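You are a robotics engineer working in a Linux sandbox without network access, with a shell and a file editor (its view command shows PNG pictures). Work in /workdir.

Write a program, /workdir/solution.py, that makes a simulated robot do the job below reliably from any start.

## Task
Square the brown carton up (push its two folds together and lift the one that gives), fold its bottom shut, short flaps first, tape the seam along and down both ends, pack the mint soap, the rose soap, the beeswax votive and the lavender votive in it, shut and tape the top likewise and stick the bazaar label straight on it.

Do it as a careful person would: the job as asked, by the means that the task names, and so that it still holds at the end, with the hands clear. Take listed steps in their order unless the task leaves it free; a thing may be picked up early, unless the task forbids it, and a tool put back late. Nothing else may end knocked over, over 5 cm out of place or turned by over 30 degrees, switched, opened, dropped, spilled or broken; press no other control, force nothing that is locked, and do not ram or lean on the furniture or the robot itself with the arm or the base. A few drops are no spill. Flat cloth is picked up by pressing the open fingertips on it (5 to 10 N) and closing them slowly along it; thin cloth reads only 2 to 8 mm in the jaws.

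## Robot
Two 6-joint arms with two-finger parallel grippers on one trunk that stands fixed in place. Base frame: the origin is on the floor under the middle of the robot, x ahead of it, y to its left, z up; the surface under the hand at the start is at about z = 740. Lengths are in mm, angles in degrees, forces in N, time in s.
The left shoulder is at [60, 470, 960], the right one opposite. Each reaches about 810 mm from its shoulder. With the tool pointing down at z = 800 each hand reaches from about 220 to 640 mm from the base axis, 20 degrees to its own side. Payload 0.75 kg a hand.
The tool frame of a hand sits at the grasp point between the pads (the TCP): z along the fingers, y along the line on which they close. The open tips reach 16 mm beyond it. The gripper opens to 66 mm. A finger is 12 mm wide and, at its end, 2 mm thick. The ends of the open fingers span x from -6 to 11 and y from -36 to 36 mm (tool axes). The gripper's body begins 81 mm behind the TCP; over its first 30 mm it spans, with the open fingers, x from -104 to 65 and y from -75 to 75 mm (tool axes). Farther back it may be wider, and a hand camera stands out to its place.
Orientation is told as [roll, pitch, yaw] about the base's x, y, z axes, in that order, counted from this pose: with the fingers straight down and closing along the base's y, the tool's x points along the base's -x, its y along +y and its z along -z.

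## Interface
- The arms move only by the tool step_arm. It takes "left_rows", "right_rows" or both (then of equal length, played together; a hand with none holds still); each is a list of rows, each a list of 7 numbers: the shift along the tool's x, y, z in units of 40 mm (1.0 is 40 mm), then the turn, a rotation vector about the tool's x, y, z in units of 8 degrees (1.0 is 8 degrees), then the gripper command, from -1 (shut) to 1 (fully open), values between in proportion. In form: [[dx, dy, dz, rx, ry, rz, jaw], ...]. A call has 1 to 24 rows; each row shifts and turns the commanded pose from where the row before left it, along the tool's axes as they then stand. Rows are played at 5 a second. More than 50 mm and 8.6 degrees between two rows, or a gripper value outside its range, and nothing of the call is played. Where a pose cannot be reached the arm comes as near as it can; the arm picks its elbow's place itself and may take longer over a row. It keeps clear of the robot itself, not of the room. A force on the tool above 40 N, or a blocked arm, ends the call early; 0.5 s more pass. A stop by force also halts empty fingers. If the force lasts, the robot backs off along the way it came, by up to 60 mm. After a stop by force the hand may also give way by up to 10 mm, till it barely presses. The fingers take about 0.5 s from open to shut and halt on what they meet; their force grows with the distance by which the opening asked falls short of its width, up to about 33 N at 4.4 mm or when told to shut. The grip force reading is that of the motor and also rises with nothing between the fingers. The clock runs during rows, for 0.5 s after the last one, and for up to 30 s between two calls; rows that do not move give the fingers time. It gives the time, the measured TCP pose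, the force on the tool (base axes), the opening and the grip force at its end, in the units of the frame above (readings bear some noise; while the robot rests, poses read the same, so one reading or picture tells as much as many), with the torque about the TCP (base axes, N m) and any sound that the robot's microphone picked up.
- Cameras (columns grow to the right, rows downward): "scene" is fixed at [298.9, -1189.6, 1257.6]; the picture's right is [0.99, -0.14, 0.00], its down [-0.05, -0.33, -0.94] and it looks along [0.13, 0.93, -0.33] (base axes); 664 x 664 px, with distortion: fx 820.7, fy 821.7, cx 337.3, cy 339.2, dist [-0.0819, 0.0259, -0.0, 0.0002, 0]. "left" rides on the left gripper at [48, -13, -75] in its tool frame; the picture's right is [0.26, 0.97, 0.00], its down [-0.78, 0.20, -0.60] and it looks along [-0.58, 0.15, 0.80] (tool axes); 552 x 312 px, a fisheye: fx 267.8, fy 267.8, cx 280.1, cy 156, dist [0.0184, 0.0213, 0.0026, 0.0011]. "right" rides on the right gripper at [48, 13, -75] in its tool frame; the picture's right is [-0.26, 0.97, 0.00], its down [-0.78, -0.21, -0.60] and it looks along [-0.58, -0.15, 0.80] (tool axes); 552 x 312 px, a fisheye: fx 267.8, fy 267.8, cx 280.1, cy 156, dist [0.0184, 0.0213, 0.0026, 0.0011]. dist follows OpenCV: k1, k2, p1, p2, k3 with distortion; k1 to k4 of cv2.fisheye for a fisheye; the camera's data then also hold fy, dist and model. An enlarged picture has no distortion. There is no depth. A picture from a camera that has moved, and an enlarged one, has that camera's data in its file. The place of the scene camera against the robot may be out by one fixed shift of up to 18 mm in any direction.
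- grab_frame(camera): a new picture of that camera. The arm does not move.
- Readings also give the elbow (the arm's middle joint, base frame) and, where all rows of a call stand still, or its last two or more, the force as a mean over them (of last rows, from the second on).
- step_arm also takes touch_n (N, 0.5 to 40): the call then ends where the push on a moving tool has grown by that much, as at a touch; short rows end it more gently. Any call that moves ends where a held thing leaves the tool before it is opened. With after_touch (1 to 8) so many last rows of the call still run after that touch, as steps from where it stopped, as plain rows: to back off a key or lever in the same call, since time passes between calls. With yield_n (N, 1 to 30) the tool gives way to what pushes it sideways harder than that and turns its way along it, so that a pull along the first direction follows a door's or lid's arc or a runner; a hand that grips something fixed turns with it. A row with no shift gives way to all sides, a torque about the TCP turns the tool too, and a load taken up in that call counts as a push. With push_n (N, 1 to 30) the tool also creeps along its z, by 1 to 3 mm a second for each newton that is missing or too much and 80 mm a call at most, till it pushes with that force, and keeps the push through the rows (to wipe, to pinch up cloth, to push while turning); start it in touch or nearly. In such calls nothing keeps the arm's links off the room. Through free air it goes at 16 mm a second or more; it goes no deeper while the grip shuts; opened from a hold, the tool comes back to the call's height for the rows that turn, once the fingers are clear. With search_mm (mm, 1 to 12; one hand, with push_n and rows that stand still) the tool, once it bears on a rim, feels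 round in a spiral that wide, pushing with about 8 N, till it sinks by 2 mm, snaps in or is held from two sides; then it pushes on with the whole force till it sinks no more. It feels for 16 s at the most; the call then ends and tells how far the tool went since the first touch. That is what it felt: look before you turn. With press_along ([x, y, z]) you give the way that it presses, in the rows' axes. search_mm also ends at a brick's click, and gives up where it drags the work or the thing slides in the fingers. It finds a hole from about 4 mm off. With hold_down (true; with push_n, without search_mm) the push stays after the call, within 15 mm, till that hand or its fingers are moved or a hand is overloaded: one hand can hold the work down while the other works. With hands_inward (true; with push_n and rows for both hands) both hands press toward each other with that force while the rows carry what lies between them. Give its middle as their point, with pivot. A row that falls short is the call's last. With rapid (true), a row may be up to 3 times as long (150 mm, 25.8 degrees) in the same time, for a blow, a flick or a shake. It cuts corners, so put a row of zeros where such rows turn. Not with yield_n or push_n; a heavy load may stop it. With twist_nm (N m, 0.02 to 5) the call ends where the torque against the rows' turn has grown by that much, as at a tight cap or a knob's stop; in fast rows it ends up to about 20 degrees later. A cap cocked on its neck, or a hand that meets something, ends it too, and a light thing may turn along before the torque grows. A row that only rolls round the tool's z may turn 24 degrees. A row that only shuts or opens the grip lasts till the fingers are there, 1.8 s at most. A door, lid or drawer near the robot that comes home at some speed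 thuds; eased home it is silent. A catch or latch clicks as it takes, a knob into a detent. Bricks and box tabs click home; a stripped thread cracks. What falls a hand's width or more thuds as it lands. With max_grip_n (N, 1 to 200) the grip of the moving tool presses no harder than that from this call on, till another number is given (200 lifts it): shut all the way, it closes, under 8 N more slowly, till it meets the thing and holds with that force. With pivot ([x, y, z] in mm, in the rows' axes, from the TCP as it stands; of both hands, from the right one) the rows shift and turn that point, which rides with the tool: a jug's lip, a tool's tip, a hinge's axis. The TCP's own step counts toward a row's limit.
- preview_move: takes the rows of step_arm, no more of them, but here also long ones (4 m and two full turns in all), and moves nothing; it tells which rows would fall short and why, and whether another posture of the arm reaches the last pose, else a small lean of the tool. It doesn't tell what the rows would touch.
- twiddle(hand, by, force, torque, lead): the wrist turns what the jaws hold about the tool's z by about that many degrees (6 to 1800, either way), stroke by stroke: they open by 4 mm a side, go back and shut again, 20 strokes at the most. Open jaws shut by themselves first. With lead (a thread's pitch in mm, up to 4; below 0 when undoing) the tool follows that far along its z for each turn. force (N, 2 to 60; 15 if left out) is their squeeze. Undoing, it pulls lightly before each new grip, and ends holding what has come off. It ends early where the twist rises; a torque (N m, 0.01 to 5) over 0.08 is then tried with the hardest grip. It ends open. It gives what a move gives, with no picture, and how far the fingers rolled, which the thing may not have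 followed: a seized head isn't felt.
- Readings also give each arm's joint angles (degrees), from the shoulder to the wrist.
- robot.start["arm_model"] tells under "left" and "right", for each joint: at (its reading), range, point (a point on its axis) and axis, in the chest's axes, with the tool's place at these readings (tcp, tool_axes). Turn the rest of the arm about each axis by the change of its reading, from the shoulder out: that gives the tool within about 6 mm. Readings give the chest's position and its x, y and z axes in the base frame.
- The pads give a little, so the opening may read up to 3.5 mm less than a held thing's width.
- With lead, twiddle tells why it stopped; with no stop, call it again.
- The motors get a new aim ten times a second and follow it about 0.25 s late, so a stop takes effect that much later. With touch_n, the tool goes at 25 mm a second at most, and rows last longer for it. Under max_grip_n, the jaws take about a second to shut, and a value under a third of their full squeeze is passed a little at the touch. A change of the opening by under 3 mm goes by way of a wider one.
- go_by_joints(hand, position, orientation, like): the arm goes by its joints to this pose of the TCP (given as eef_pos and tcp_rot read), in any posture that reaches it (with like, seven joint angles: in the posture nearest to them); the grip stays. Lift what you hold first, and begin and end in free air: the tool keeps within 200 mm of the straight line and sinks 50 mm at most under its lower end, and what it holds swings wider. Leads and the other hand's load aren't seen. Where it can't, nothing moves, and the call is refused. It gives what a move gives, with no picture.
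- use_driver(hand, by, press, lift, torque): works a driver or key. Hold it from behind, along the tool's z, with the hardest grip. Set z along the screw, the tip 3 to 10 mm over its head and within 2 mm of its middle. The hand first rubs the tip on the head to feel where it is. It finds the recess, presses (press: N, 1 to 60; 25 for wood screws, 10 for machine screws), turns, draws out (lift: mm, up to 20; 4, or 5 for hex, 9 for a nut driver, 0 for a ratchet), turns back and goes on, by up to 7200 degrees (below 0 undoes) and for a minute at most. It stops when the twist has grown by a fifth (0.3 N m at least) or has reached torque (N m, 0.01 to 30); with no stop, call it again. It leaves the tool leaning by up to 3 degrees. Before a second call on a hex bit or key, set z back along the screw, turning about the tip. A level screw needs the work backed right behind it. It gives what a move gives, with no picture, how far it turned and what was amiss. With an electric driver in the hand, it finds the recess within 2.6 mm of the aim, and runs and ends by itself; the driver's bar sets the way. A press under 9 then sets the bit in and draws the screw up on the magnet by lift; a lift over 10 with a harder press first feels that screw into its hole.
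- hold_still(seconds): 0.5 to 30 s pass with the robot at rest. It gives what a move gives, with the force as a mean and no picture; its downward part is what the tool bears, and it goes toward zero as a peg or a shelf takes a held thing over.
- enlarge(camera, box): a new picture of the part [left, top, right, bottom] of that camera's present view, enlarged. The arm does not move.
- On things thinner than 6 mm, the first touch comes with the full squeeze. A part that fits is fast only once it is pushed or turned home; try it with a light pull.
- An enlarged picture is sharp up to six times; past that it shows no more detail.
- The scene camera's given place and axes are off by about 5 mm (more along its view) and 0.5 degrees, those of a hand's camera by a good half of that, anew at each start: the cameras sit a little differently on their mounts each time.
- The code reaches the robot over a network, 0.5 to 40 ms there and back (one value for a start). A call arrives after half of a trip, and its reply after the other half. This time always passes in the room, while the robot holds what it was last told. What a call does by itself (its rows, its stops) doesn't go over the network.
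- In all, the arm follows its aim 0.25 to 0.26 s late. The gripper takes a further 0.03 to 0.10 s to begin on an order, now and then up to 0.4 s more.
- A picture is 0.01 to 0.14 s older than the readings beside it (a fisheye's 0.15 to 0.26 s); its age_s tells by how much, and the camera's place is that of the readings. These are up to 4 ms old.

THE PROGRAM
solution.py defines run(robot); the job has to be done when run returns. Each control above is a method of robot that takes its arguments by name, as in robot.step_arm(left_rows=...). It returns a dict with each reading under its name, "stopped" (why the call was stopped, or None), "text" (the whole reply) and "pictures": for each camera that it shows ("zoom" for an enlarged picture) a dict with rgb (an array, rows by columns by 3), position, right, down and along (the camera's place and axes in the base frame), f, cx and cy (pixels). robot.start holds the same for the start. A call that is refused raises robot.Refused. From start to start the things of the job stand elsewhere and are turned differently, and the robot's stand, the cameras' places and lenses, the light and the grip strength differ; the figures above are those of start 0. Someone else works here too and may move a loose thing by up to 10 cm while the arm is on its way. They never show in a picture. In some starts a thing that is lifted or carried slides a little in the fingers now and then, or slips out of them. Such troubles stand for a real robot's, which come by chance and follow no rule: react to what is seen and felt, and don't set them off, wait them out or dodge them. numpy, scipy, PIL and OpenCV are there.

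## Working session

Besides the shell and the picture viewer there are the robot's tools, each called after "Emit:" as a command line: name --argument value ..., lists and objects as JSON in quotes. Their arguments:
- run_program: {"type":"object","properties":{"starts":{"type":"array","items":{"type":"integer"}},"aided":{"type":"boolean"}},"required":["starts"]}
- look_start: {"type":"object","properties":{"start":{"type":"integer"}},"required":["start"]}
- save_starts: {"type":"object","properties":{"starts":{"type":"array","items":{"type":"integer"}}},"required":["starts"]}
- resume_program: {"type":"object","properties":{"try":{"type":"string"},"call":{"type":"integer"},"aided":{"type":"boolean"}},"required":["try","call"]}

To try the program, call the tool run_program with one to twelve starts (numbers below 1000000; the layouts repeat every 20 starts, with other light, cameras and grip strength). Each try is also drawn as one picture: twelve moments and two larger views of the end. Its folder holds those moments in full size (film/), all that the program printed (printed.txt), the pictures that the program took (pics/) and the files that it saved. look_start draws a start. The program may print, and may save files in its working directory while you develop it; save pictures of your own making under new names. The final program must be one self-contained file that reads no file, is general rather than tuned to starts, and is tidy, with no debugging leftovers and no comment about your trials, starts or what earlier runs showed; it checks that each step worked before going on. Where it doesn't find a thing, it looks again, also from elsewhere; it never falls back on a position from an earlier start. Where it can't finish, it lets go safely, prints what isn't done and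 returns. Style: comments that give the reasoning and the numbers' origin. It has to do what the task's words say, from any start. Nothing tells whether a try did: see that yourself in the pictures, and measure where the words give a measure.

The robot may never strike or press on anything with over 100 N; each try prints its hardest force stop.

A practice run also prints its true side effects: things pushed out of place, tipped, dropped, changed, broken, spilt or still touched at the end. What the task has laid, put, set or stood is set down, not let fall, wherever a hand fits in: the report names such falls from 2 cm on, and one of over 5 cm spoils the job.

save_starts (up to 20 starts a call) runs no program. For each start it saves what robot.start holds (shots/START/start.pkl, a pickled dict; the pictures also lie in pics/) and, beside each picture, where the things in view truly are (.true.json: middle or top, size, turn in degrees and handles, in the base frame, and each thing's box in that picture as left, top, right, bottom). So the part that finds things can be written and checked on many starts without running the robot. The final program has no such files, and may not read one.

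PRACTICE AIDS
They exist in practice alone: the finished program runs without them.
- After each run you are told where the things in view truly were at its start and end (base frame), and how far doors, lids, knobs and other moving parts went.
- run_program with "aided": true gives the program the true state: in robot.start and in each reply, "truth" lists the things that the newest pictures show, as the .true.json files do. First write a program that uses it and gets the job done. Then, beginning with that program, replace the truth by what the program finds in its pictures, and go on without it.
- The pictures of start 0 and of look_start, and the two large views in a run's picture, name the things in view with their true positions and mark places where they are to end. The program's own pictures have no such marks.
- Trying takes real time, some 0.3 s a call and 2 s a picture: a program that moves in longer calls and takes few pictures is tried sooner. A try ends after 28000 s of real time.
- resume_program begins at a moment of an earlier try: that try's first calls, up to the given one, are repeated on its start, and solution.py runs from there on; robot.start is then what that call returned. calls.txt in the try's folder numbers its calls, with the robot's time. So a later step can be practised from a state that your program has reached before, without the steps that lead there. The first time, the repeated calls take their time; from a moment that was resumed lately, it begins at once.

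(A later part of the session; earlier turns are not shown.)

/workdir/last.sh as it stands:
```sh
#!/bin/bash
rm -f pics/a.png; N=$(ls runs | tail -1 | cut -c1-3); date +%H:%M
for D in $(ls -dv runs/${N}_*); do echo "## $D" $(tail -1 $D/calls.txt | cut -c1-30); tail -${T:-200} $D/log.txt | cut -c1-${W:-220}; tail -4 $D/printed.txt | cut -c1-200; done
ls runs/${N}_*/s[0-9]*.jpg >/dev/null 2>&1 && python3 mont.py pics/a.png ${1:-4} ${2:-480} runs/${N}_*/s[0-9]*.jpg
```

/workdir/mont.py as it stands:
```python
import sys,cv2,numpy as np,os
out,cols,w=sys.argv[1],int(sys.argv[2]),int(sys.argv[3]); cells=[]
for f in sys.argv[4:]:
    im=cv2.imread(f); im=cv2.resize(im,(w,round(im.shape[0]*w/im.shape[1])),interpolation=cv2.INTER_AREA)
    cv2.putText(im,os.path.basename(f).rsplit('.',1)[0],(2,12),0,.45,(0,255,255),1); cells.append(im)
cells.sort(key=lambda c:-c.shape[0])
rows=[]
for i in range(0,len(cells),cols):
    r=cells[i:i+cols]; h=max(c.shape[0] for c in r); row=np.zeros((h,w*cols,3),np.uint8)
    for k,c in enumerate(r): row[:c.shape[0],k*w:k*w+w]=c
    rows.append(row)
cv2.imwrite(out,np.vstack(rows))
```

Emit:
run_program --starts '[0,1,3,4,8,9,15,19]' --aided true

```text
start 0: the program ran to its end; ended at 214 s after 108 calls; force stops 0; side effects: bazaar carton back bottom is still touched; bazaar carton does not stay where it was left; picture: runs/068_start0/film.png
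truly, at the start (base frame, mm): mint soap middle [352.0, 87.0, 753.0], turned 80.0 degrees; brown carton inside top [429.0, -99.0, 818.0], turned -97.0 degrees; rose soap middle [454.0, 107.0, 753.0], turned 168.0 degrees; beeswax votive middle [385.0, 200.0, 758.0], turned 64.0 degrees; lavender votive middle [567.0, 69.0, 758.0], turned 111.0 degrees; bazaar label middle [561.0, 187.0, 815.0], turned -75.0 degrees; brown carton back bottom flap middle [366.0, -242.0, 751.0], turned to 0.0 degrees (shut 90.0, open 0.0); brown carton front bottom flap middle [385.0, -93.0, 742.0], turned to 0.0 degrees (shut 90.0, open 0.0); brown carton left bottom flap middle [393.0, -59.0, 748.0], turned to 0.0 degrees (shut 90.0, open 0.0); brown carton right bottom flap middle [365.0, -277.0, 744.0], turned to -0.0 degrees (shut 90.0, open 0.0); brown carton back wall middle [454.0, -253.0, 751.0], turned to 178.0 degrees (shut 90.0, open 0.0); brown carton left wall middle [477.0, -70.0, 748.0], turned to 2.0 degrees (shut 90.0, open 0.0); brown carton right wall middle [449.0, -288.0, 744.0], turned to 2.0 degrees (shut 90.0, open 0.0); label feeder middle [586.0, 194.0, 777.0], turned -75.0 degrees; brown carton back top flap middle [542.0, -265.0, 751.0], turned to 0.0 degrees (shut 90.0, open 0.0); brown carton left top flap middle [562.0, -81.0, 748.0], turned to 0.0 degrees (shut 90.0, open 0.0)
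truly, at the end (base frame, mm): brown carton middle [308.0, -198.0, 879.0], turned -48.0 degrees; mint soap middle [352.0, 87.0, 753.0], turned 80.0 degrees; brown carton inside top [368.0, -145.0, 918.0], turned -48.0 degrees; rose soap middle [453.0, 109.0, 753.0], turned 167.0 degrees; beeswax votive middle [385.0, 200.0, 758.0], turned 64.0 degrees; lavender votive middle [567.0, 75.0, 758.0], turned 109.0 degrees; bazaar label middle [561.0, 187.0, 815.0], turned -75.0 degrees; brown carton back bottom flap middle [459.0, -146.0, 957.0], turned to -1.3 degrees (shut 90.0, open 0.0); brown carton back wall middle [453.0, -149.0, 868.0], turned to 114.3 degrees (shut 90.0, open 0.0); brown carton right bottom flap middle [460.0, -254.0, 956.0], turned to -0.0 degrees (shut 90.0, open 0.0); brown carton right wall middle [455.0, -257.0, 871.0], turned to 65.7 degrees (shut 90.0, open 0.0); brown carton front bottom flap middle [314.0, -194.0, 967.0], turned to 1.0 degrees (shut 90.0, open 0.0); brown carton left bottom flap middle [312.0, -87.0, 960.0], turned to -0.2 degrees (shut 90.0, open 0.0); brown carton back top flap middle [448.0, -152.0, 780.0], turned to 0.0 degrees (shut 90.0, open 0.0); brown carton left wall middle [306.0, -90.0, 876.0], turned to 65.7 degrees (shut 90.0, open 0.0); brown carton right top flap middle [450.0, -259.0, 787.0], turned to -0.0 degrees (shut 90.0, open 0.0)
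truly, parts that move: brown carton back bottom flap turns from 90 (shut) to 0 (open) degrees: 0 at the start, -1.6 to 0 on the way, -1.3 at the end; brown carton front bottom flap turns from 90 (shut) to 0 (open) degrees: 0 at the start, 0 to 1.2 on the way, 1 at the end; brown carton left bottom flap turns from 90 (shut) to 0 (open) degrees: 0 at the start, -0.2 to 0 on the way, -0.2 at the end; brown carton right bottom flap turns from 90 (shut) to 0 (open) degrees: -0 at the start, -0 to -0 on the way, -0 at the end; brown carton back wall turns from 90 (shut) to 0 (open) degrees: 178 at the start, 60.4 to 178 on the way, 114.3 at the end; brown carton left wall turns from 90 (shut) to 0 (open) degrees: 2 at the start, 2 to 119.6 on the way, 65.7 at the end; brown carton right wall turns from 90 (shut) to 0 (open) degrees: 2 at the start, 2 to 119.6 on the way, 65.7 at the end; brown carton back top flap turns from 90 (shut) to 0 (open) degrees: 0 at the start, 0 to 0 on the way, 0 at the end

start 1: the program ran to its end; ended at 171 s after 87 calls; force stops 0; side effects: bazaar carton right is still touched; bazaar carton left is still touched; picture: runs/068_start1/film.png
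truly, at the start (base frame, mm): brown carton middle [381.0, -147.0, 742.0], turned -97.0 degrees; mint soap middle [339.0, 46.0, 753.0], turned 58.0 degrees; brown carton inside top [337.0, -141.0, 818.0], turned -97.0 degrees; rose soap middle [600.0, -125.0, 753.0], turned 38.0 degrees; beeswax votive middle [461.0, 15.0, 758.0], turned 168.0 degrees; lavender votive middle [427.0, 91.0, 758.0], turned 20.0 degrees; bazaar label middle [571.0, 117.0, 815.0], turned -86.0 degrees; brown carton left wall middle [385.0, -112.0, 748.0], turned to 2.0 degrees (shut 90.0, open 0.0); brown carton back wall middle [363.0, -296.0, 751.0], turned to 178.0 degrees (shut 90.0, open 0.0); brown carton front bottom flap middle [293.0, -136.0, 742.0], turned to 0.0 degrees (shut 90.0, open 0.0); brown carton left bottom flap middle [301.0, -102.0, 748.0], turned to 0.0 degrees (shut 90.0, open 0.0); brown carton front top flap middle [469.0, -158.0, 742.0], turned to 0.0 degrees (shut 90.0, open 0.0); brown carton left top flap middle [470.0, -122.0, 748.0], turned to 0.0 degrees (shut 90.0, open 0.0); brown carton back bottom flap middle [274.0, -285.0, 751.0], turned to 0.0 degrees (shut 90.0, open 0.0); brown carton back top flap middle [451.0, -307.0, 751.0], turned to 0.0 degrees (shut 90.0, open 0.0); label feeder middle [597.0, 119.0, 777.0], turned -86.0 degrees
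truly, at the end (base frame, mm): brown carton middle [396.0, -133.0, 780.0], turned -94.0 degrees; mint soap middle [339.0, 46.0, 753.0], turned 58.0 degrees; brown carton inside top [354.0, -104.0, 853.0], turned -94.0 degrees; rose soap middle [600.0, -125.0, 753.0], turned 38.0 degrees; beeswax votive middle [461.0, 15.0, 758.0], turned 168.0 degrees; lavender votive middle [427.0, 91.0, 758.0], turned 20.0 degrees; bazaar label middle [571.0, 117.0, 815.0], turned -86.0 degrees; brown carton left wall middle [399.0, -98.0, 774.0], turned to 2.0 degrees (shut 90.0, open 0.0); brown carton right wall middle [386.0, -306.0, 848.0], turned to 2.0 degrees (shut 90.0, open 0.0); brown carton left top flap middle [483.0, -104.0, 774.0], turned to 0.0 degrees (shut 90.0, open 0.0); brown carton left bottom flap middle [314.0, -93.0, 775.0], turned to 0.0 degrees (shut 90.0, open 0.0); brown carton right bottom flap middle [301.0, -300.0, 848.0], turned to -0.0 degrees (shut 90.0, open 0.0); brown carton back wall middle [388.0, -270.0, 841.0], turned to 178.0 degrees (shut 90.0, open 0.0); brown carton front top flap middle [485.0, -139.0, 780.0], turned to -0.0 degrees (shut 90.0, open 0.0); brown carton front bottom flap middle [308.0, -128.0, 781.0], turned to -0.0 degrees (shut 90.0, open 0.0); brown carton back bottom flap middle [299.0, -265.0, 842.0], turned to 0.0 degrees (shut 90.0, open 0.0)
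truly, parts that move: brown carton left wall turns from 90 (shut) to 0 (open) degrees: 2 at the start, 2 to 2 on the way, 2 at the end; brown carton back wall turns from 90 (shut) to 0 (open) degrees: 178 at the start, 178 to 178 on the way, 178 at the end; brown carton front bottom flap turns from 90 (shut) to 0 (open) degrees: 0 at the start, 0 to 0 on the way, -0 at the end; brown carton left bottom flap turns from 90 (shut) to 0 (open) degrees: 0 at the start, 0 to 0 on the way, 0 at the end; brown carton front top flap turns from 90 (shut) to 0 (open) degrees: 0 at the start, 0 to 0 on the way, -0 at the end; brown carton left top flap turns from 90 (shut) to 0 (open) degrees: 0 at the start, 0 to 0 on the way, 0 at the end; brown carton back bottom flap turns from 90 (shut) to 0 (open) degrees: 0 at the start, 0 to 0 on the way, 0 at the end; brown carton back top flap turns from 90 (shut) to 0 (open) degrees: 0 at the start, 0 to 0 on the way, 0 at the end

start 3: the program ran to its end; ended at 267 s after 136 calls; force stops 0; side effects: none; picture: runs/068_start3/film.png
truly, at the start (base frame, mm): brown carton middle [448.0, -230.0, 742.0], turned -56.0 degrees; mint soap middle [624.0, -140.0, 753.0], turned -44.0 degrees; brown carton inside top [411.0, -255.0, 818.0], turned -56.0 degrees; rose soap middle [412.0, 90.0, 753.0], turned 178.0 degrees; beeswax votive middle [340.0, 112.0, 758.0], turned -119.0 degrees; lavender votive middle [480.0, -2.0, 758.0], turned 153.0 degrees; bazaar label middle [629.0, 44.0, 815.0], turned -83.0 degrees; brown carton back bottom flap middle [459.0, -404.0, 751.0], turned to 0.0 degrees (shut 90.0, open 0.0); brown carton back wall middle [532.0, -354.0, 751.0], turned to 178.0 degrees (shut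 90.0, open 0.0); brown carton right bottom flap middle [482.0, -431.0, 744.0], turned to -0.0 degrees (shut 90.0, open 0.0); brown carton right wall middle [552.0, -383.0, 744.0], turned to 2.0 degrees (shut 90.0, open 0.0); brown carton front bottom flap middle [374.0, -280.0, 742.0], turned to 0.0 degrees (shut 90.0, open 0.0); brown carton back top flap middle [605.0, -304.0, 751.0], turned to 0.0 degrees (shut 90.0, open 0.0); brown carton left bottom flap middle [358.0, -249.0, 748.0], turned to 0.0 degrees (shut 90.0, open 0.0); brown carton right top flap middle [622.0, -335.0, 744.0], turned to -0.0 degrees (shut 90.0, open 0.0); brown carton left wall middle [428.0, -201.0, 748.0], turned to 2.0 degrees (shut 90.0, open 0.0)
truly, at the end (base frame, mm): mint soap middle [624.0, -140.0, 753.0], turned -44.0 degrees; brown carton inside top [390.0, -176.0, 818.0], turned -76.0 degrees; rose soap middle [412.0, 90.0, 753.0], turned 178.0 degrees; beeswax votive middle [340.0, 112.0, 758.0], turned -119.0 degrees; lavender votive middle [480.0, -2.0, 758.0], turned 153.0 degrees; bazaar label middle [629.0, 44.0, 815.0], turned -83.0 degrees; brown carton back bottom flap middle [382.0, -328.0, 783.0], turned to 0.0 degrees (shut 90.0, open 0.0); brown carton right bottom flap middle [395.0, -364.0, 761.0], turned to 0.9 degrees (shut 90.0, open 0.0); brown carton back wall middle [468.0, -307.0, 783.0], turned to 165.5 degrees (shut 90.0, open 0.0); brown carton right wall middle [477.0, -344.0, 761.0], turned to 14.5 degrees (shut 90.0, open 0.0); brown carton left wall middle [425.0, -129.0, 764.0], turned to 14.5 degrees (shut 90.0, open 0.0); brown carton left top flap middle [507.0, -109.0, 764.0], turned to 0.1 degrees (shut 90.0, open 0.0); brown carton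 left bottom flap middle [342.0, -149.0, 764.0], turned to 0.1 degrees (shut 90.0, open 0.0); brown carton back top flap middle [555.0, -286.0, 783.0], turned to 0.0 degrees (shut 90.0, open 0.0); brown carton front top flap middle [520.0, -145.0, 742.0], turned to 0.7 degrees (shut 90.0, open 0.0); brown carton front bottom flap middle [347.0, -187.0, 742.0], turned to 0.7 degrees (shut 90.0, open 0.0)
truly, parts that move: brown carton back bottom flap turns from 90 (shut) to 0 (open) degrees: 0 at the start, 0 to 0 on the way, 0 at the end; brown carton back wall turns from 90 (shut) to 0 (open) degrees: 178 at the start, 115.6 to 178 on the way, 165.5 at the end; brown carton right bottom flap turns from 90 (shut) to 0 (open) degrees: -0 at the start, -0 to 0.9 on the way, 0.9 at the end; brown carton right wall turns from 90 (shut) to 0 (open) degrees: 2 at the start, 2 to 64.4 on the way, 14.5 at the end; brown carton front bottom flap turns from 90 (shut) to 0 (open) degrees: 0 at the start, 0 to 0.7 on the way, 0.7 at the end; brown carton back top flap turns from 90 (shut) to 0 (open) degrees: 0 at the start, 0 to 0 on the way, 0 at the end; brown carton left bottom flap turns from 90 (shut) to 0 (open) degrees: 0 at the start, 0 to 0.1 on the way, 0.1 at the end; brown carton right top flap turns from 90 (shut) to 0 (open) degrees: -0 at the start, -0 to 0.6 on the way, 0.6 at the end

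start 4: the program ran to its end; ended at 203 s after 112 calls; force stops 1, the hardest at 41 N; side effects: bazaar carton right is still touched; bazaar carton left is still touched; picture: runs/068_start4/film.png
truly, at the start (base frame, mm): brown carton middle [424.0, -181.0, 742.0], turned -81.0 degrees; mint soap middle [400.0, 5.0, 753.0], turned -169.0 degrees; brown carton inside top [379.0, -188.0, 818.0], turned -81.0 degrees; rose soap middle [498.0, 144.0, 753.0], turned 17.0 degrees; beeswax votive middle [362.0, 176.0, 758.0], turned 75.0 degrees; lavender votive middle [588.0, -55.0, 758.0], turned 166.0 degrees; bazaar label middle [591.0, 126.0, 815.0], turned -84.0 degrees; brown carton left bottom flap middle [334.0, -159.0, 748.0], turned to 0.0 degrees (shut 90.0, open 0.0); brown carton front bottom flap middle [336.0, -194.0, 742.0], turned to 0.0 degrees (shut 90.0, open 0.0); brown carton left wall middle [418.0, -146.0, 748.0], turned to 2.0 degrees (shut 90.0, open 0.0); brown carton back bottom flap middle [358.0, -342.0, 751.0], turned to 0.0 degrees (shut 90.0, open 0.0); brown carton back wall middle [446.0, -329.0, 751.0], turned to 178.0 degrees (shut 90.0, open 0.0); brown carton right bottom flap middle [367.0, -377.0, 744.0], turned to -0.0 degrees (shut 90.0, open 0.0); brown carton left top flap middle [502.0, -134.0, 748.0], turned to 0.0 degrees (shut 90.0, open 0.0); brown carton front top flap middle [511.0, -168.0, 742.0], turned to 0.0 degrees (shut 90.0, open 0.0); brown carton back top flap middle [534.0, -316.0, 751.0], turned to 0.0 degrees (shut 90.0, open 0.0)
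truly, at the end (base frame, mm): brown carton middle [429.0, -91.0, 784.0], turned -83.0 degrees; mint soap middle [389.0, 68.0, 753.0], turned 150.0 degrees; brown carton inside top [389.0, -126.0, 854.0], turned -83.0 degrees; rose soap middle [498.0, 144.0, 753.0], turned 17.0 degrees; beeswax votive middle [362.0, 176.0, 758.0], turned 75.0 degrees; lavender votive middle [588.0, -55.0, 758.0], turned 166.0 degrees; bazaar label middle [591.0, 126.0, 815.0], turned -84.0 degrees; brown carton left wall middle [417.0, 0.0, 902.0], turned to 103.9 degrees (shut 90.0, open 0.0); brown carton right wall middle [444.0, -206.0, 817.0], turned to 103.9 degrees (shut 90.0, open 0.0); brown carton left bottom flap middle [333.0, -11.0, 902.0], turned to 0.0 degrees (shut 90.0, open 0.0); brown carton left top flap middle [501.0, 11.0, 902.0], turned to 0.0 degrees (shut 90.0, open 0.0); brown carton back wall middle [432.0, -115.0, 935.0], turned to 76.1 degrees (shut 90.0, open 0.0); brown carton right bottom flap middle [360.0, -216.0, 817.0], turned to -0.0 degrees (shut 90.0, open 0.0); brown carton right top flap middle [528.0, -195.0, 817.0], turned to -0.0 degrees (shut 90.0, open 0.0); brown carton back bottom flap middle [344.0, -126.0, 935.0], turned to 0.0 degrees (shut 90.0, open 0.0); brown carton back top flap middle [520.0, -103.0, 935.0], turned to 0.0 degrees (shut 90.0, open 0.0)
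truly, parts that move: brown carton left bottom flap turns from 90 (shut) to 0 (open) degrees: 0 at the start, 0 to 0 on the way, 0 at the end; brown carton front bottom flap turns from 90 (shut) to 0 (open) degrees: 0 at the start, 0 to 0 on the way, 0 at the end; brown carton left wall turns from 90 (shut) to 0 (open) degrees: 2 at the start, 2 to 104 on the way, 103.9 at the end; brown carton back bottom flap turns from 90 (shut) to 0 (open) degrees: 0 at the start, 0 to 0 on the way, 0 at the end; brown carton back wall turns from 90 (shut) to 0 (open) degrees: 178 at the start, 76 to 178 on the way, 76.1 at the end; brown carton right bottom flap turns from 90 (shut) to 0 (open) degrees: -0 at the start, -0 to -0 on the way, -0 at the end; brown carton left top flap turns from 90 (shut) to 0 (open) degrees: 0 at the start, 0 to 0 on the way, 0 at the end; brown carton front top flap turns from 90 (shut) to 0 (open) degrees: 0 at the start, 0 to 0 on the way, 0 at the end

start 8: the program ran to its end; ended at 171 s after 87 calls; force stops 0; side effects: bazaar carton right is still touched; bazaar carton left is still touched; picture: runs/068_start8/film.png
truly, at the start (base frame, mm): brown carton middle [454.0, -125.0, 742.0], turned -65.0 degrees; mint soap middle [392.0, 204.0, 753.0], turned 61.0 degrees; brown carton inside top [413.0, -144.0, 818.0], turned -65.0 degrees; rose soap middle [517.0, 201.0, 753.0], turned -69.0 degrees; beeswax votive middle [393.0, 113.0, 758.0], turned -170.0 degrees; lavender votive middle [483.0, 77.0, 758.0], turned 166.0 degrees; bazaar label middle [644.0, 117.0, 815.0], turned -76.0 degrees; brown carton left bottom flap middle [362.0, -130.0, 748.0], turned to 0.0 degrees (shut 90.0, open 0.0);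 brown carton front bottom flap middle [374.0, -163.0, 742.0], turned to 0.0 degrees (shut 90.0, open 0.0); brown carton left wall middle [439.0, -94.0, 748.0], turned to 2.0 degrees (shut 90.0, open 0.0); brown carton back bottom flap middle [438.0, -299.0, 751.0], turned to 0.0 degrees (shut 90.0, open 0.0); brown carton back wall middle [518.0, -261.0, 751.0], turned to 178.0 degrees (shut 90.0, open 0.0); brown carton left top flap middle [516.0, -57.0, 748.0], turned to 0.0 degrees (shut 90.0, open 0.0); brown carton right bottom flap middle [456.0, -329.0, 744.0], turned to -0.0 degrees (shut 90.0, open 0.0); brown carton front top flap middle [534.0, -87.0, 742.0], turned to 0.0 degrees (shut 90.0, open 0.0); brown carton right wall middle [533.0, -293.0, 744.0], turned to 2.0 degrees (shut 90.0, open 0.0)
truly, at the end (base frame, mm): brown carton middle [451.0, -118.0, 785.0], turned -66.0 degrees; mint soap middle [392.0, 204.0, 753.0], turned 61.0 degrees; brown carton inside top [399.0, -108.0, 855.0], turned -66.0 degrees; rose soap middle [517.0, 201.0, 753.0], turned -69.0 degrees; beeswax votive middle [393.0, 113.0, 758.0], turned -170.0 degrees; lavender votive middle [483.0, 77.0, 758.0], turned 166.0 degrees; bazaar label middle [644.0, 117.0, 815.0], turned -76.0 degrees; brown carton left wall middle [437.0, -86.0, 777.0], turned to 2.0 degrees (shut 90.0, open 0.0); brown carton right wall middle [520.0, -273.0, 859.0], turned to 2.0 degrees (shut 90.0, open 0.0); brown carton left bottom flap middle [359.0, -120.0, 777.0], turned to 0.0 degrees (shut 90.0, open 0.0); brown carton right bottom flap middle [442.0, -307.0, 859.0], turned to -0.0 degrees (shut 90.0, open 0.0); brown carton back wall middle [506.0, -241.0, 852.0], turned to 178.0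 degrees (shut 90.0, open 0.0); brown carton front bottom flap middle [370.0, -154.0, 785.0], turned to -0.0 degrees (shut 90.0, open 0.0); brown carton back bottom flap middle [425.0, -277.0, 852.0], turned to 0.0 degrees (shut 90.0, open 0.0); brown carton left top flap middle [515.0, -52.0, 777.0], turned to 0.0 degrees (shut 90.0, open 0.0); brown carton front top flap middle [533.0, -82.0, 784.0], turned to -0.0 degrees (shut 90.0, open 0.0)
truly, parts that move: brown carton left bottom flap turns from 90 (shut) to 0 (open) degrees: 0 at the start, 0 to 0 on the way, 0 at the end; brown carton front bottom flap turns from 90 (shut) to 0 (open) degrees: 0 at the start, 0 to 0 on the way, -0 at the end; brown carton left wall turns from 90 (shut) to 0 (open) degrees: 2 at the start, 2 to 2 on the way, 2 at the end; brown carton back bottom flap turns from 90 (shut) to 0 (open) degrees: 0 at the start, 0 to 0 on the way, 0 at the end; brown carton back wall turns from 90 (shut) to 0 (open) degrees: 178 at the start, 178 to 178 on the way, 178 at the end; brown carton left top flap turns from 90 (shut) to 0 (open) degrees: 0 at the start, 0 to 0 on the way, 0 at the end; brown carton right bottom flap turns from 90 (shut) to 0 (open) degrees: -0 at the start, -0 to -0 on the way, -0 at the end; brown carton front top flap turns from 90 (shut) to 0 (open) degrees: 0 at the start, 0 to 0 on the way, -0 at the end

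start 9: the program ran to its end; ended at 171 s after 71 calls; force stops 0; side effects: none; picture: runs/068_start9/film.png
truly, at the start (base frame, mm): brown carton middle [346.0, -242.0, 742.0], turned -87.0 degrees; mint soap middle [367.0, 30.0, 753.0], turned -105.0 degrees; brown carton inside top [302.0, -244.0, 818.0], turned -87.0 degrees; rose soap middle [467.0, 64.0, 753.0], turned 93.0 degrees; beeswax votive middle [345.0, 120.0, 758.0], turned -22.0 degrees; lavender votive middle [355.0, -53.0, 758.0], turned 12.0 degrees; bazaar label middle [586.0, -47.0, 815.0], turned -85.0 degrees; brown carton left wall middle [345.0, -207.0, 748.0], turned to 2.0 degrees (shut 90.0, open 0.0); brown carton left bottom flap middle [260.0, -211.0, 748.0], turned to 0.0 degrees (shut 90.0, open 0.0); brown carton left top flap middle [430.0, -203.0, 748.0], turned to 0.0 degrees (shut 90.0, open 0.0); brown carton front bottom flap middle [258.0, -246.0, 742.0], turned to 0.0 degrees (shut 90.0, open 0.0); brown carton front top flap middle [435.0, -238.0, 742.0], turned to 0.0 degrees (shut 90.0, open 0.0); brown carton back wall middle [353.0, -392.0, 751.0], turned to 178.0 degrees (shut 90.0, open 0.0); brown carton back bottom flap middle [264.0, -396.0, 751.0], turned to 0.0 degrees (shut 90.0, open 0.0); brown carton back top flap middle [442.0, -388.0, 751.0], turned to 0.0 degrees (shut 90.0, open 0.0); label feeder middle [612.0, -44.0, 777.0], turned -85.0 degrees
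truly, at the end (base frame, mm): brown carton middle [346.0, -242.0, 742.0], turned -87.0 degrees; mint soap middle [367.0, 30.0, 753.0], turned -105.0 degrees; rose soap middle [467.0, 64.0, 753.0], turned 93.0 degrees; beeswax votive middle [345.0, 120.0, 758.0], turned -22.0 degrees; lavender votive middle [464.0, -39.0, 758.0], turned -61.0 degrees; bazaar label middle [586.0, -47.0, 815.0], turned -85.0 degrees; brown carton left wall middle [345.0, -207.0, 748.0], turned to 2.0 degrees (shut 90.0, open 0.0); brown carton left bottom flap middle [260.0, -211.0, 748.0], turned to 0.0 degrees (shut 90.0, open 0.0); label feeder middle [612.0, -44.0, 777.0], turned -85.0 degrees; brown carton left top flap middle [430.0, -203.0, 748.0], turned to 0.0 degrees (shut 90.0, open 0.0); brown carton front bottom flap middle [258.0, -246.0, 742.0], turned to 0.0 degrees (shut 90.0, open 0.0); brown carton front top flap middle [435.0, -238.0, 742.0], turned to 0.0 degrees (shut 90.0, open 0.0); brown carton back wall middle [353.0, -392.0, 751.0], turned to 178.0 degrees (shut 90.0, open 0.0); brown carton back bottom flap middle [264.0, -396.0, 751.0], turned to 0.0 degrees (shut 90.0, open 0.0); brown carton back top flap middle [442.0, -388.0, 751.0], turned to 0.0 degrees (shut 90.0, open 0.0); leaflet middle [847.0, -150.0, 873.0], turned -104.0 degrees
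truly, parts that move: brown carton left wall turns from 90 (shut) to 0 (open) degrees: 2 at the start, 2 to 2 on the way, 2 at the end; brown carton left bottom flap turns from 90 (shut) to 0 (open) degrees: 0 at the start, 0 to 0 on the way, 0 at the end; brown carton left top flap turns from 90 (shut) to 0 (open) degrees: 0 at the start, 0 to 0 on the way, 0 at the end; brown carton front bottom flap turns from 90 (shut) to 0 (open) degrees: 0 at the start, 0 to 0 on the way, 0 at the end; brown carton front top flap turns from 90 (shut) to 0 (open) degrees: 0 at the start, 0 to 0 on the way, 0 at the end; brown carton back wall turns from 90 (shut) to 0 (open) degrees: 178 at the start, 178 to 178 on the way, 178 at the end; brown carton back bottom flap turns from 90 (shut) to 0 (open) degrees: 0 at the start, 0 to 0 on the way, 0 at the end; brown carton back top flap turns from 90 (shut) to 0 (open) degrees: 0 at the start, 0 to 0 on the way, 0 at the end

start 15: the program ran to its end; ended at 298 s after 149 calls; force stops 0; side effects: none; picture: runs/068_start15/film.png
truly, at the start (base frame, mm): brown carton middle [402.0, -270.0, 742.0], turned -34.0 degrees; mint soap middle [321.0, -82.0, 753.0], turned -178.0 degrees; brown carton inside top [377.0, -307.0, 818.0], turned -34.0 degrees; rose soap middle [332.0, 4.0, 753.0], turned -114.0 degrees; beeswax votive middle [333.0, 92.0, 758.0], turned 117.0 degrees; lavender votive middle [470.0, 17.0, 758.0], turned 130.0 degrees; bazaar label middle [600.0, -71.0, 815.0], turned -99.0 degrees; brown carton left wall middle [373.0, -251.0, 748.0], turned to 2.0 degrees (shut 90.0, open 0.0); brown carton left top flap middle [421.0, -180.0, 748.0], turned to 0.0 degrees (shut 90.0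, open 0.0); brown carton left bottom flap middle [326.0, -321.0, 748.0], turned to 0.0 degrees (shut 90.0, open 0.0); brown carton front bottom flap middle [353.0, -344.0, 742.0], turned to 0.0 degrees (shut 90.0, open 0.0); brown carton front top flap middle [452.0, -197.0, 742.0], turned to 0.0 degrees (shut 90.0, open 0.0); brown carton back wall middle [526.0, -354.0, 751.0], turned to 178.0 degrees (shut 90.0, open 0.0); brown carton back bottom flap middle [477.0, -428.0, 751.0], turned to 0.0 degrees (shut 90.0, open 0.0); brown carton back top flap middle [576.0, -280.0, 751.0], turned to 0.0 degrees (shut 90.0, open 0.0); label feeder middle [626.0, -75.0, 777.0], turned -99.0 degrees
truly, at the end (base frame, mm): mint soap middle [406.0, 55.0, 753.0], turned 150.0 degrees; brown carton inside top [365.0, -162.0, 818.0], turned -50.0 degrees; rose soap middle [331.0, 7.0, 753.0], turned -115.0 degrees; beeswax votive middle [333.0, 92.0, 758.0], turned 117.0 degrees; lavender votive middle [470.0, 18.0, 758.0], turned 127.0 degrees; bazaar label middle [600.0, -71.0, 815.0], turned -99.0 degrees; brown carton back bottom flap middle [426.0, -305.0, 751.0], turned to 0.1 degrees (shut 90.0, open 0.0); brown carton right bottom flap middle [451.0, -330.0, 744.0], turned to -0.1 degrees (shut 90.0, open 0.0); brown carton left top flap middle [442.0, -52.0, 748.0], turned to 0.0 degrees (shut 90.0, open 0.0); brown carton left wall middle [377.0, -106.0, 748.0], turned to 2.0 degrees (shut 90.0, open 0.0); brown carton front top flap middle [468.0, -77.0, 742.0], turned to 0.1 degrees (shut 90.0, open 0.0); brown carton left bottom flap middle [311.0, -160.0, 748.0], turned to 0.2 degrees (shut 90.0, open 0.0); red tape gun middle [538.0, -577.0, 769.0], turned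 6.0 degrees; label feeder middle [626.0, -75.0, 777.0], turned -99.0 degrees; brown carton front bottom flap middle [330.0, -190.0, 742.0], turned to 0.0 degrees (shut 90.0, open 0.0); brown carton back wall middle [494.0, -249.0, 751.0], turned to 178.0 degrees (shut 90.0, open 0.0)
truly, parts that move: brown carton left wall turns from 90 (shut) to 0 (open) degrees: 2 at the start, 2 to 2 on the way, 2 at the end; brown carton left top flap turns from 90 (shut) to 0 (open) degrees: 0 at the start, 0 to 0 on the way, 0 at the end; brown carton left bottom flap turns from 90 (shut) to 0 (open) degrees: 0 at the start, 0 to 0.4 on the way, 0.2 at the end; brown carton front bottom flap turns from 90 (shut) to 0 (open) degrees: 0 at the start, 0 to 0.1 on the way, 0 at the end; brown carton front top flap turns from 90 (shut) to 0 (open) degrees: 0 at the start, 0 to 0.1 on the way, 0.1 at the end; brown carton back wall turns from 90 (shut) to 0 (open) degrees: 178 at the start, 178 to 178 on the way, 178 at the end; brown carton back bottom flap turns from 90 (shut) to 0 (open) degrees: 0 at the start, 0 to 0.1 on the way, 0.1 at the end; brown carton back top flap turns from 90 (shut) to 0 (open) degrees: 0 at the start, 0 to 0.2 on the way, 0.2 at the end

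start 19: the program ran to its end; ended at 234 s after 128 calls; force stops 0; side effects: bazaar carton right is still touched; picture: runs/068_start19/film.png
truly, at the start (base frame, mm): brown carton middle [520.0, -223.0, 742.0], turned -105.0 degrees; mint soap middle [351.0, -91.0, 753.0], turned 123.0 degrees; brown carton inside top [477.0, -211.0, 818.0], turned -105.0 degrees; rose soap middle [468.0, 143.0, 753.0], turned -95.0 degrees; beeswax votive middle [357.0, 83.0, 758.0], turned 157.0 degrees; lavender votive middle [434.0, 30.0, 758.0], turned 81.0 degrees; bazaar label middle [641.0, 73.0, 815.0], turned -92.0 degrees; brown carton front bottom flap middle [434.0, -200.0, 742.0], turned to 0.0 degrees (shut 90.0, open 0.0); brown carton left bottom flap middle [447.0, -167.0, 748.0], turned to 0.0 degrees (shut 90.0, open 0.0); brown carton back bottom flap middle [396.0, -345.0, 751.0], turned to 0.0 degrees (shut 90.0, open 0.0); brown carton left wall middle [529.0, -189.0, 748.0], turned to 2.0 degrees (shut 90.0, open 0.0); brown carton right bottom flap middle [390.0, -380.0, 744.0], turned to -0.0 degrees (shut 90.0, open 0.0); brown carton back wall middle [481.0, -368.0, 751.0], turned to 178.0 degrees (shut 90.0, open 0.0); brown carton left top flap middle [611.0, -211.0, 748.0], turned to 0.0 degrees (shut 90.0, open 0.0); brown carton front top flap middle [606.0, -246.0, 742.0], turned to 0.0 degrees (shut 90.0, open 0.0); brown carton back top flap middle [567.0, -391.0, 751.0], turned to 0.0 degrees (shut 90.0, open 0.0)
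truly, at the end (base frame, mm): brown carton middle [456.0, -191.0, 742.0], turned -100.0 degrees; mint soap middle [508.0, -28.0, 753.0], turned -49.0 degrees; brown carton inside top [412.0, -183.0, 818.0], turned -100.0 degrees; rose soap middle [468.0, 143.0, 753.0], turned -95.0 degrees; beeswax votive middle [357.0, 83.0, 758.0], turned 157.0 degrees; lavender votive middle [434.0, 30.0, 758.0], turned 81.0 degrees; bazaar label middle [641.0, 73.0, 815.0], turned -92.0 degrees; brown carton left bottom flap middle [378.0, -141.0, 748.0], turned to 0.0 degrees (shut 90.0, open 0.0); brown carton left wall middle [462.0, -156.0, 748.0], turned to 2.0 degrees (shut 90.0, open 0.0); brown carton right wall middle [424.0, -373.0, 744.0], turned to 2.0 degrees (shut 90.0, open 0.0); brown carton front bottom flap middle [368.0, -175.0, 742.0], turned to 0.1 degrees (shut 90.0, open 0.0); brown carton right bottom flap middle [340.0, -358.0, 744.0], turned to -0.0 degrees (shut 90.0, open 0.0); brown carton back wall middle [430.0, -338.0, 751.0], turned to 178.0 degrees (shut 90.0, open 0.0); brown carton left top flap middle [545.0, -171.0, 748.0], turned to 0.0 degrees (shut 90.0, open 0.0); brown carton back bottom flap middle [342.0, -323.0, 751.0], turned to 0.0 degrees (shut 90.0, open 0.0); brown carton back top flap middle [517.0, -353.0, 751.0], turned to 0.0 degrees (shut 90.0, open 0.0)
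truly, parts that move: brown carton front bottom flap turns from 90 (shut) to 0 (open) degrees: 0 at the start, 0 to 0.1 on the way, 0.1 at the end; brown carton left bottom flap turns from 90 (shut) to 0 (open) degrees: 0 at the start, 0 to 0 on the way, 0 at the end; brown carton back bottom flap turns from 90 (shut) to 0 (open) degrees: 0 at the start, 0 to 0 on the way, 0 at the end; brown carton left wall turns from 90 (shut) to 0 (open) degrees: 2 at the start, 2 to 2 on the way, 2 at the end; brown carton right bottom flap turns from 90 (shut) to 0 (open) degrees: -0 at the start, -0 to -0 on the way, -0 at the end; brown carton back wall turns from 90 (shut) to 0 (open) degrees: 178 at the start, 178 to 178 on the way, 178 at the end; brown carton left top flap turns from 90 (shut) to 0 (open) degrees: 0 at the start, 0 to 0 on the way, 0 at the end; brown carton front top flap turns from 90 (shut) to 0 (open) degrees: 0 at the start, 0 to 0 on the way, 0 at the end
```

```bash
cd /workdir; W=200 ./last.sh 4 400
```

```text
22:22
## runs/068_start0 108 214.1 s enlarge
[43] t=101 == survey
[ 468.5 -177.5  -96.6]
[52] t=141 == ready
[96] t=195 squared | inside nan -96.0 tilt nan walls [54.0, 54.0, 126.0] bottom [0.0, -0.0, 1.2, 0.0] top [0.0, -0.0, 0.0, 0.0]
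lying [495.7  14.1 -95.9  69.6] 0.45 117 [0.7 1.6 0.2 0.5] guess [489.9   6.2   0. ]
[98] t=195 == lying
[107] TROUBLE stand the right arm cannot reach [ 458. -140. 1040.] that way
## runs/068_start1 87 171.5 s enlarge
[43] t=100 == survey
[ 369.8 -224.5  -96.8]
[50] t=138 == ready
  [85] STOP stopped in row 8 (right hand): the arm was blocked; the commanded pose is now th
[85] TROUBLE push the left and right hand was stopped: stopped in row 8 (right hand): the arm was blocked; the commanded pose is now the measured one
## runs/068_start3 136 266.6 s enlarge
[43] t=100 == survey
[ 480.  -300.8  -74.3]
[69] t=163 == ready
[111] t=215 squared | inside nan -76.0 tilt nan walls [14.5, 14.5, 165.5] bottom [0.1, 0.9, 0.7, 0.0] top [0.1, 0.6, 0.7, 0.0]
lying [ 422.6 -124.3  -78.    67.6] 0.25 58 [0.9 1.6 0.3 0.7] guess [ 429.9 -122.7    0. ]
[113] t=215 == lying
[135] t=266 stands | inside nan -76.0 tilt nan walls [14.5, 14.5, 165.5] bottom [0.1, 0.9, 0.7, 0.0] top [0.1, 0.6, 0.7, 0.0]
[136] t=266 == stands
## runs/068_start4 112 203.1 s enlarge
[43] t=99 == survey
[ 437.  -256.4  -81.6]
[71] t=161 == ready
  [110] STOP stopped in row 20 (right hand): the force on the tool passed its limit at 41 N (
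[110] TROUBLE push the right hand was stopped: stopped in row 20 (right hand): the force on the tool passed its limit at 41 N (the readings are from after the stop); the commanded pose is now the meas
## runs/068_start8 87 171.0 s enlarge
[43] t=99 == survey
[ 489.6 -189.5  -63.8]
[50] t=138 == ready
  [85] STOP stopped in row 5 (right hand): the arm was blocked (hand on something outside); 
[85] TROUBLE push the left and right hand was stopped: stopped in row 5 (right hand): the arm was blocked (hand on something outside); the commanded pose is now the measured one
## runs/068_start9 71 170.7 s enlarge
[47] t=138 == survey
[69] TROUBLE ready the left arm stays short of [ 313. -115.  824.]
## runs/068_start15 149 298.2 s enlarge
[43] t=100 == survey
[ 479.8 -223.4  -48.7]
[88] t=195 == ready
[124] t=247 squared | inside nan -50.0 tilt nan walls [2.0, 2.0, 178.0] bottom [0.2, -0.1, 0.0, 0.1] top [0.0, -0.0, 0.1, 0.2]
lying [357.9 -84.  -51.   81.6] 0.21 45 [5.9 7.1 0.4 3.4] guess [357.8 -84.3   0. ]
[126] t=247 == lying
[148] t=298 stands | inside nan -50.0 tilt nan walls [2.0, 2.0, 178.0] bottom [0.2, -0.1, 0.0, 0.1] top [0.0, -0.0, 0.1, 0.2]
[149] t=298 == stands
## runs/068_start19 128 233.9 s enlarge
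[43] t=99 == survey
[ 429.3 -307.1  -95.6]
[94] t=207 == ready
[126] TROUBLE push the right hand does not feel the carton's fold
```

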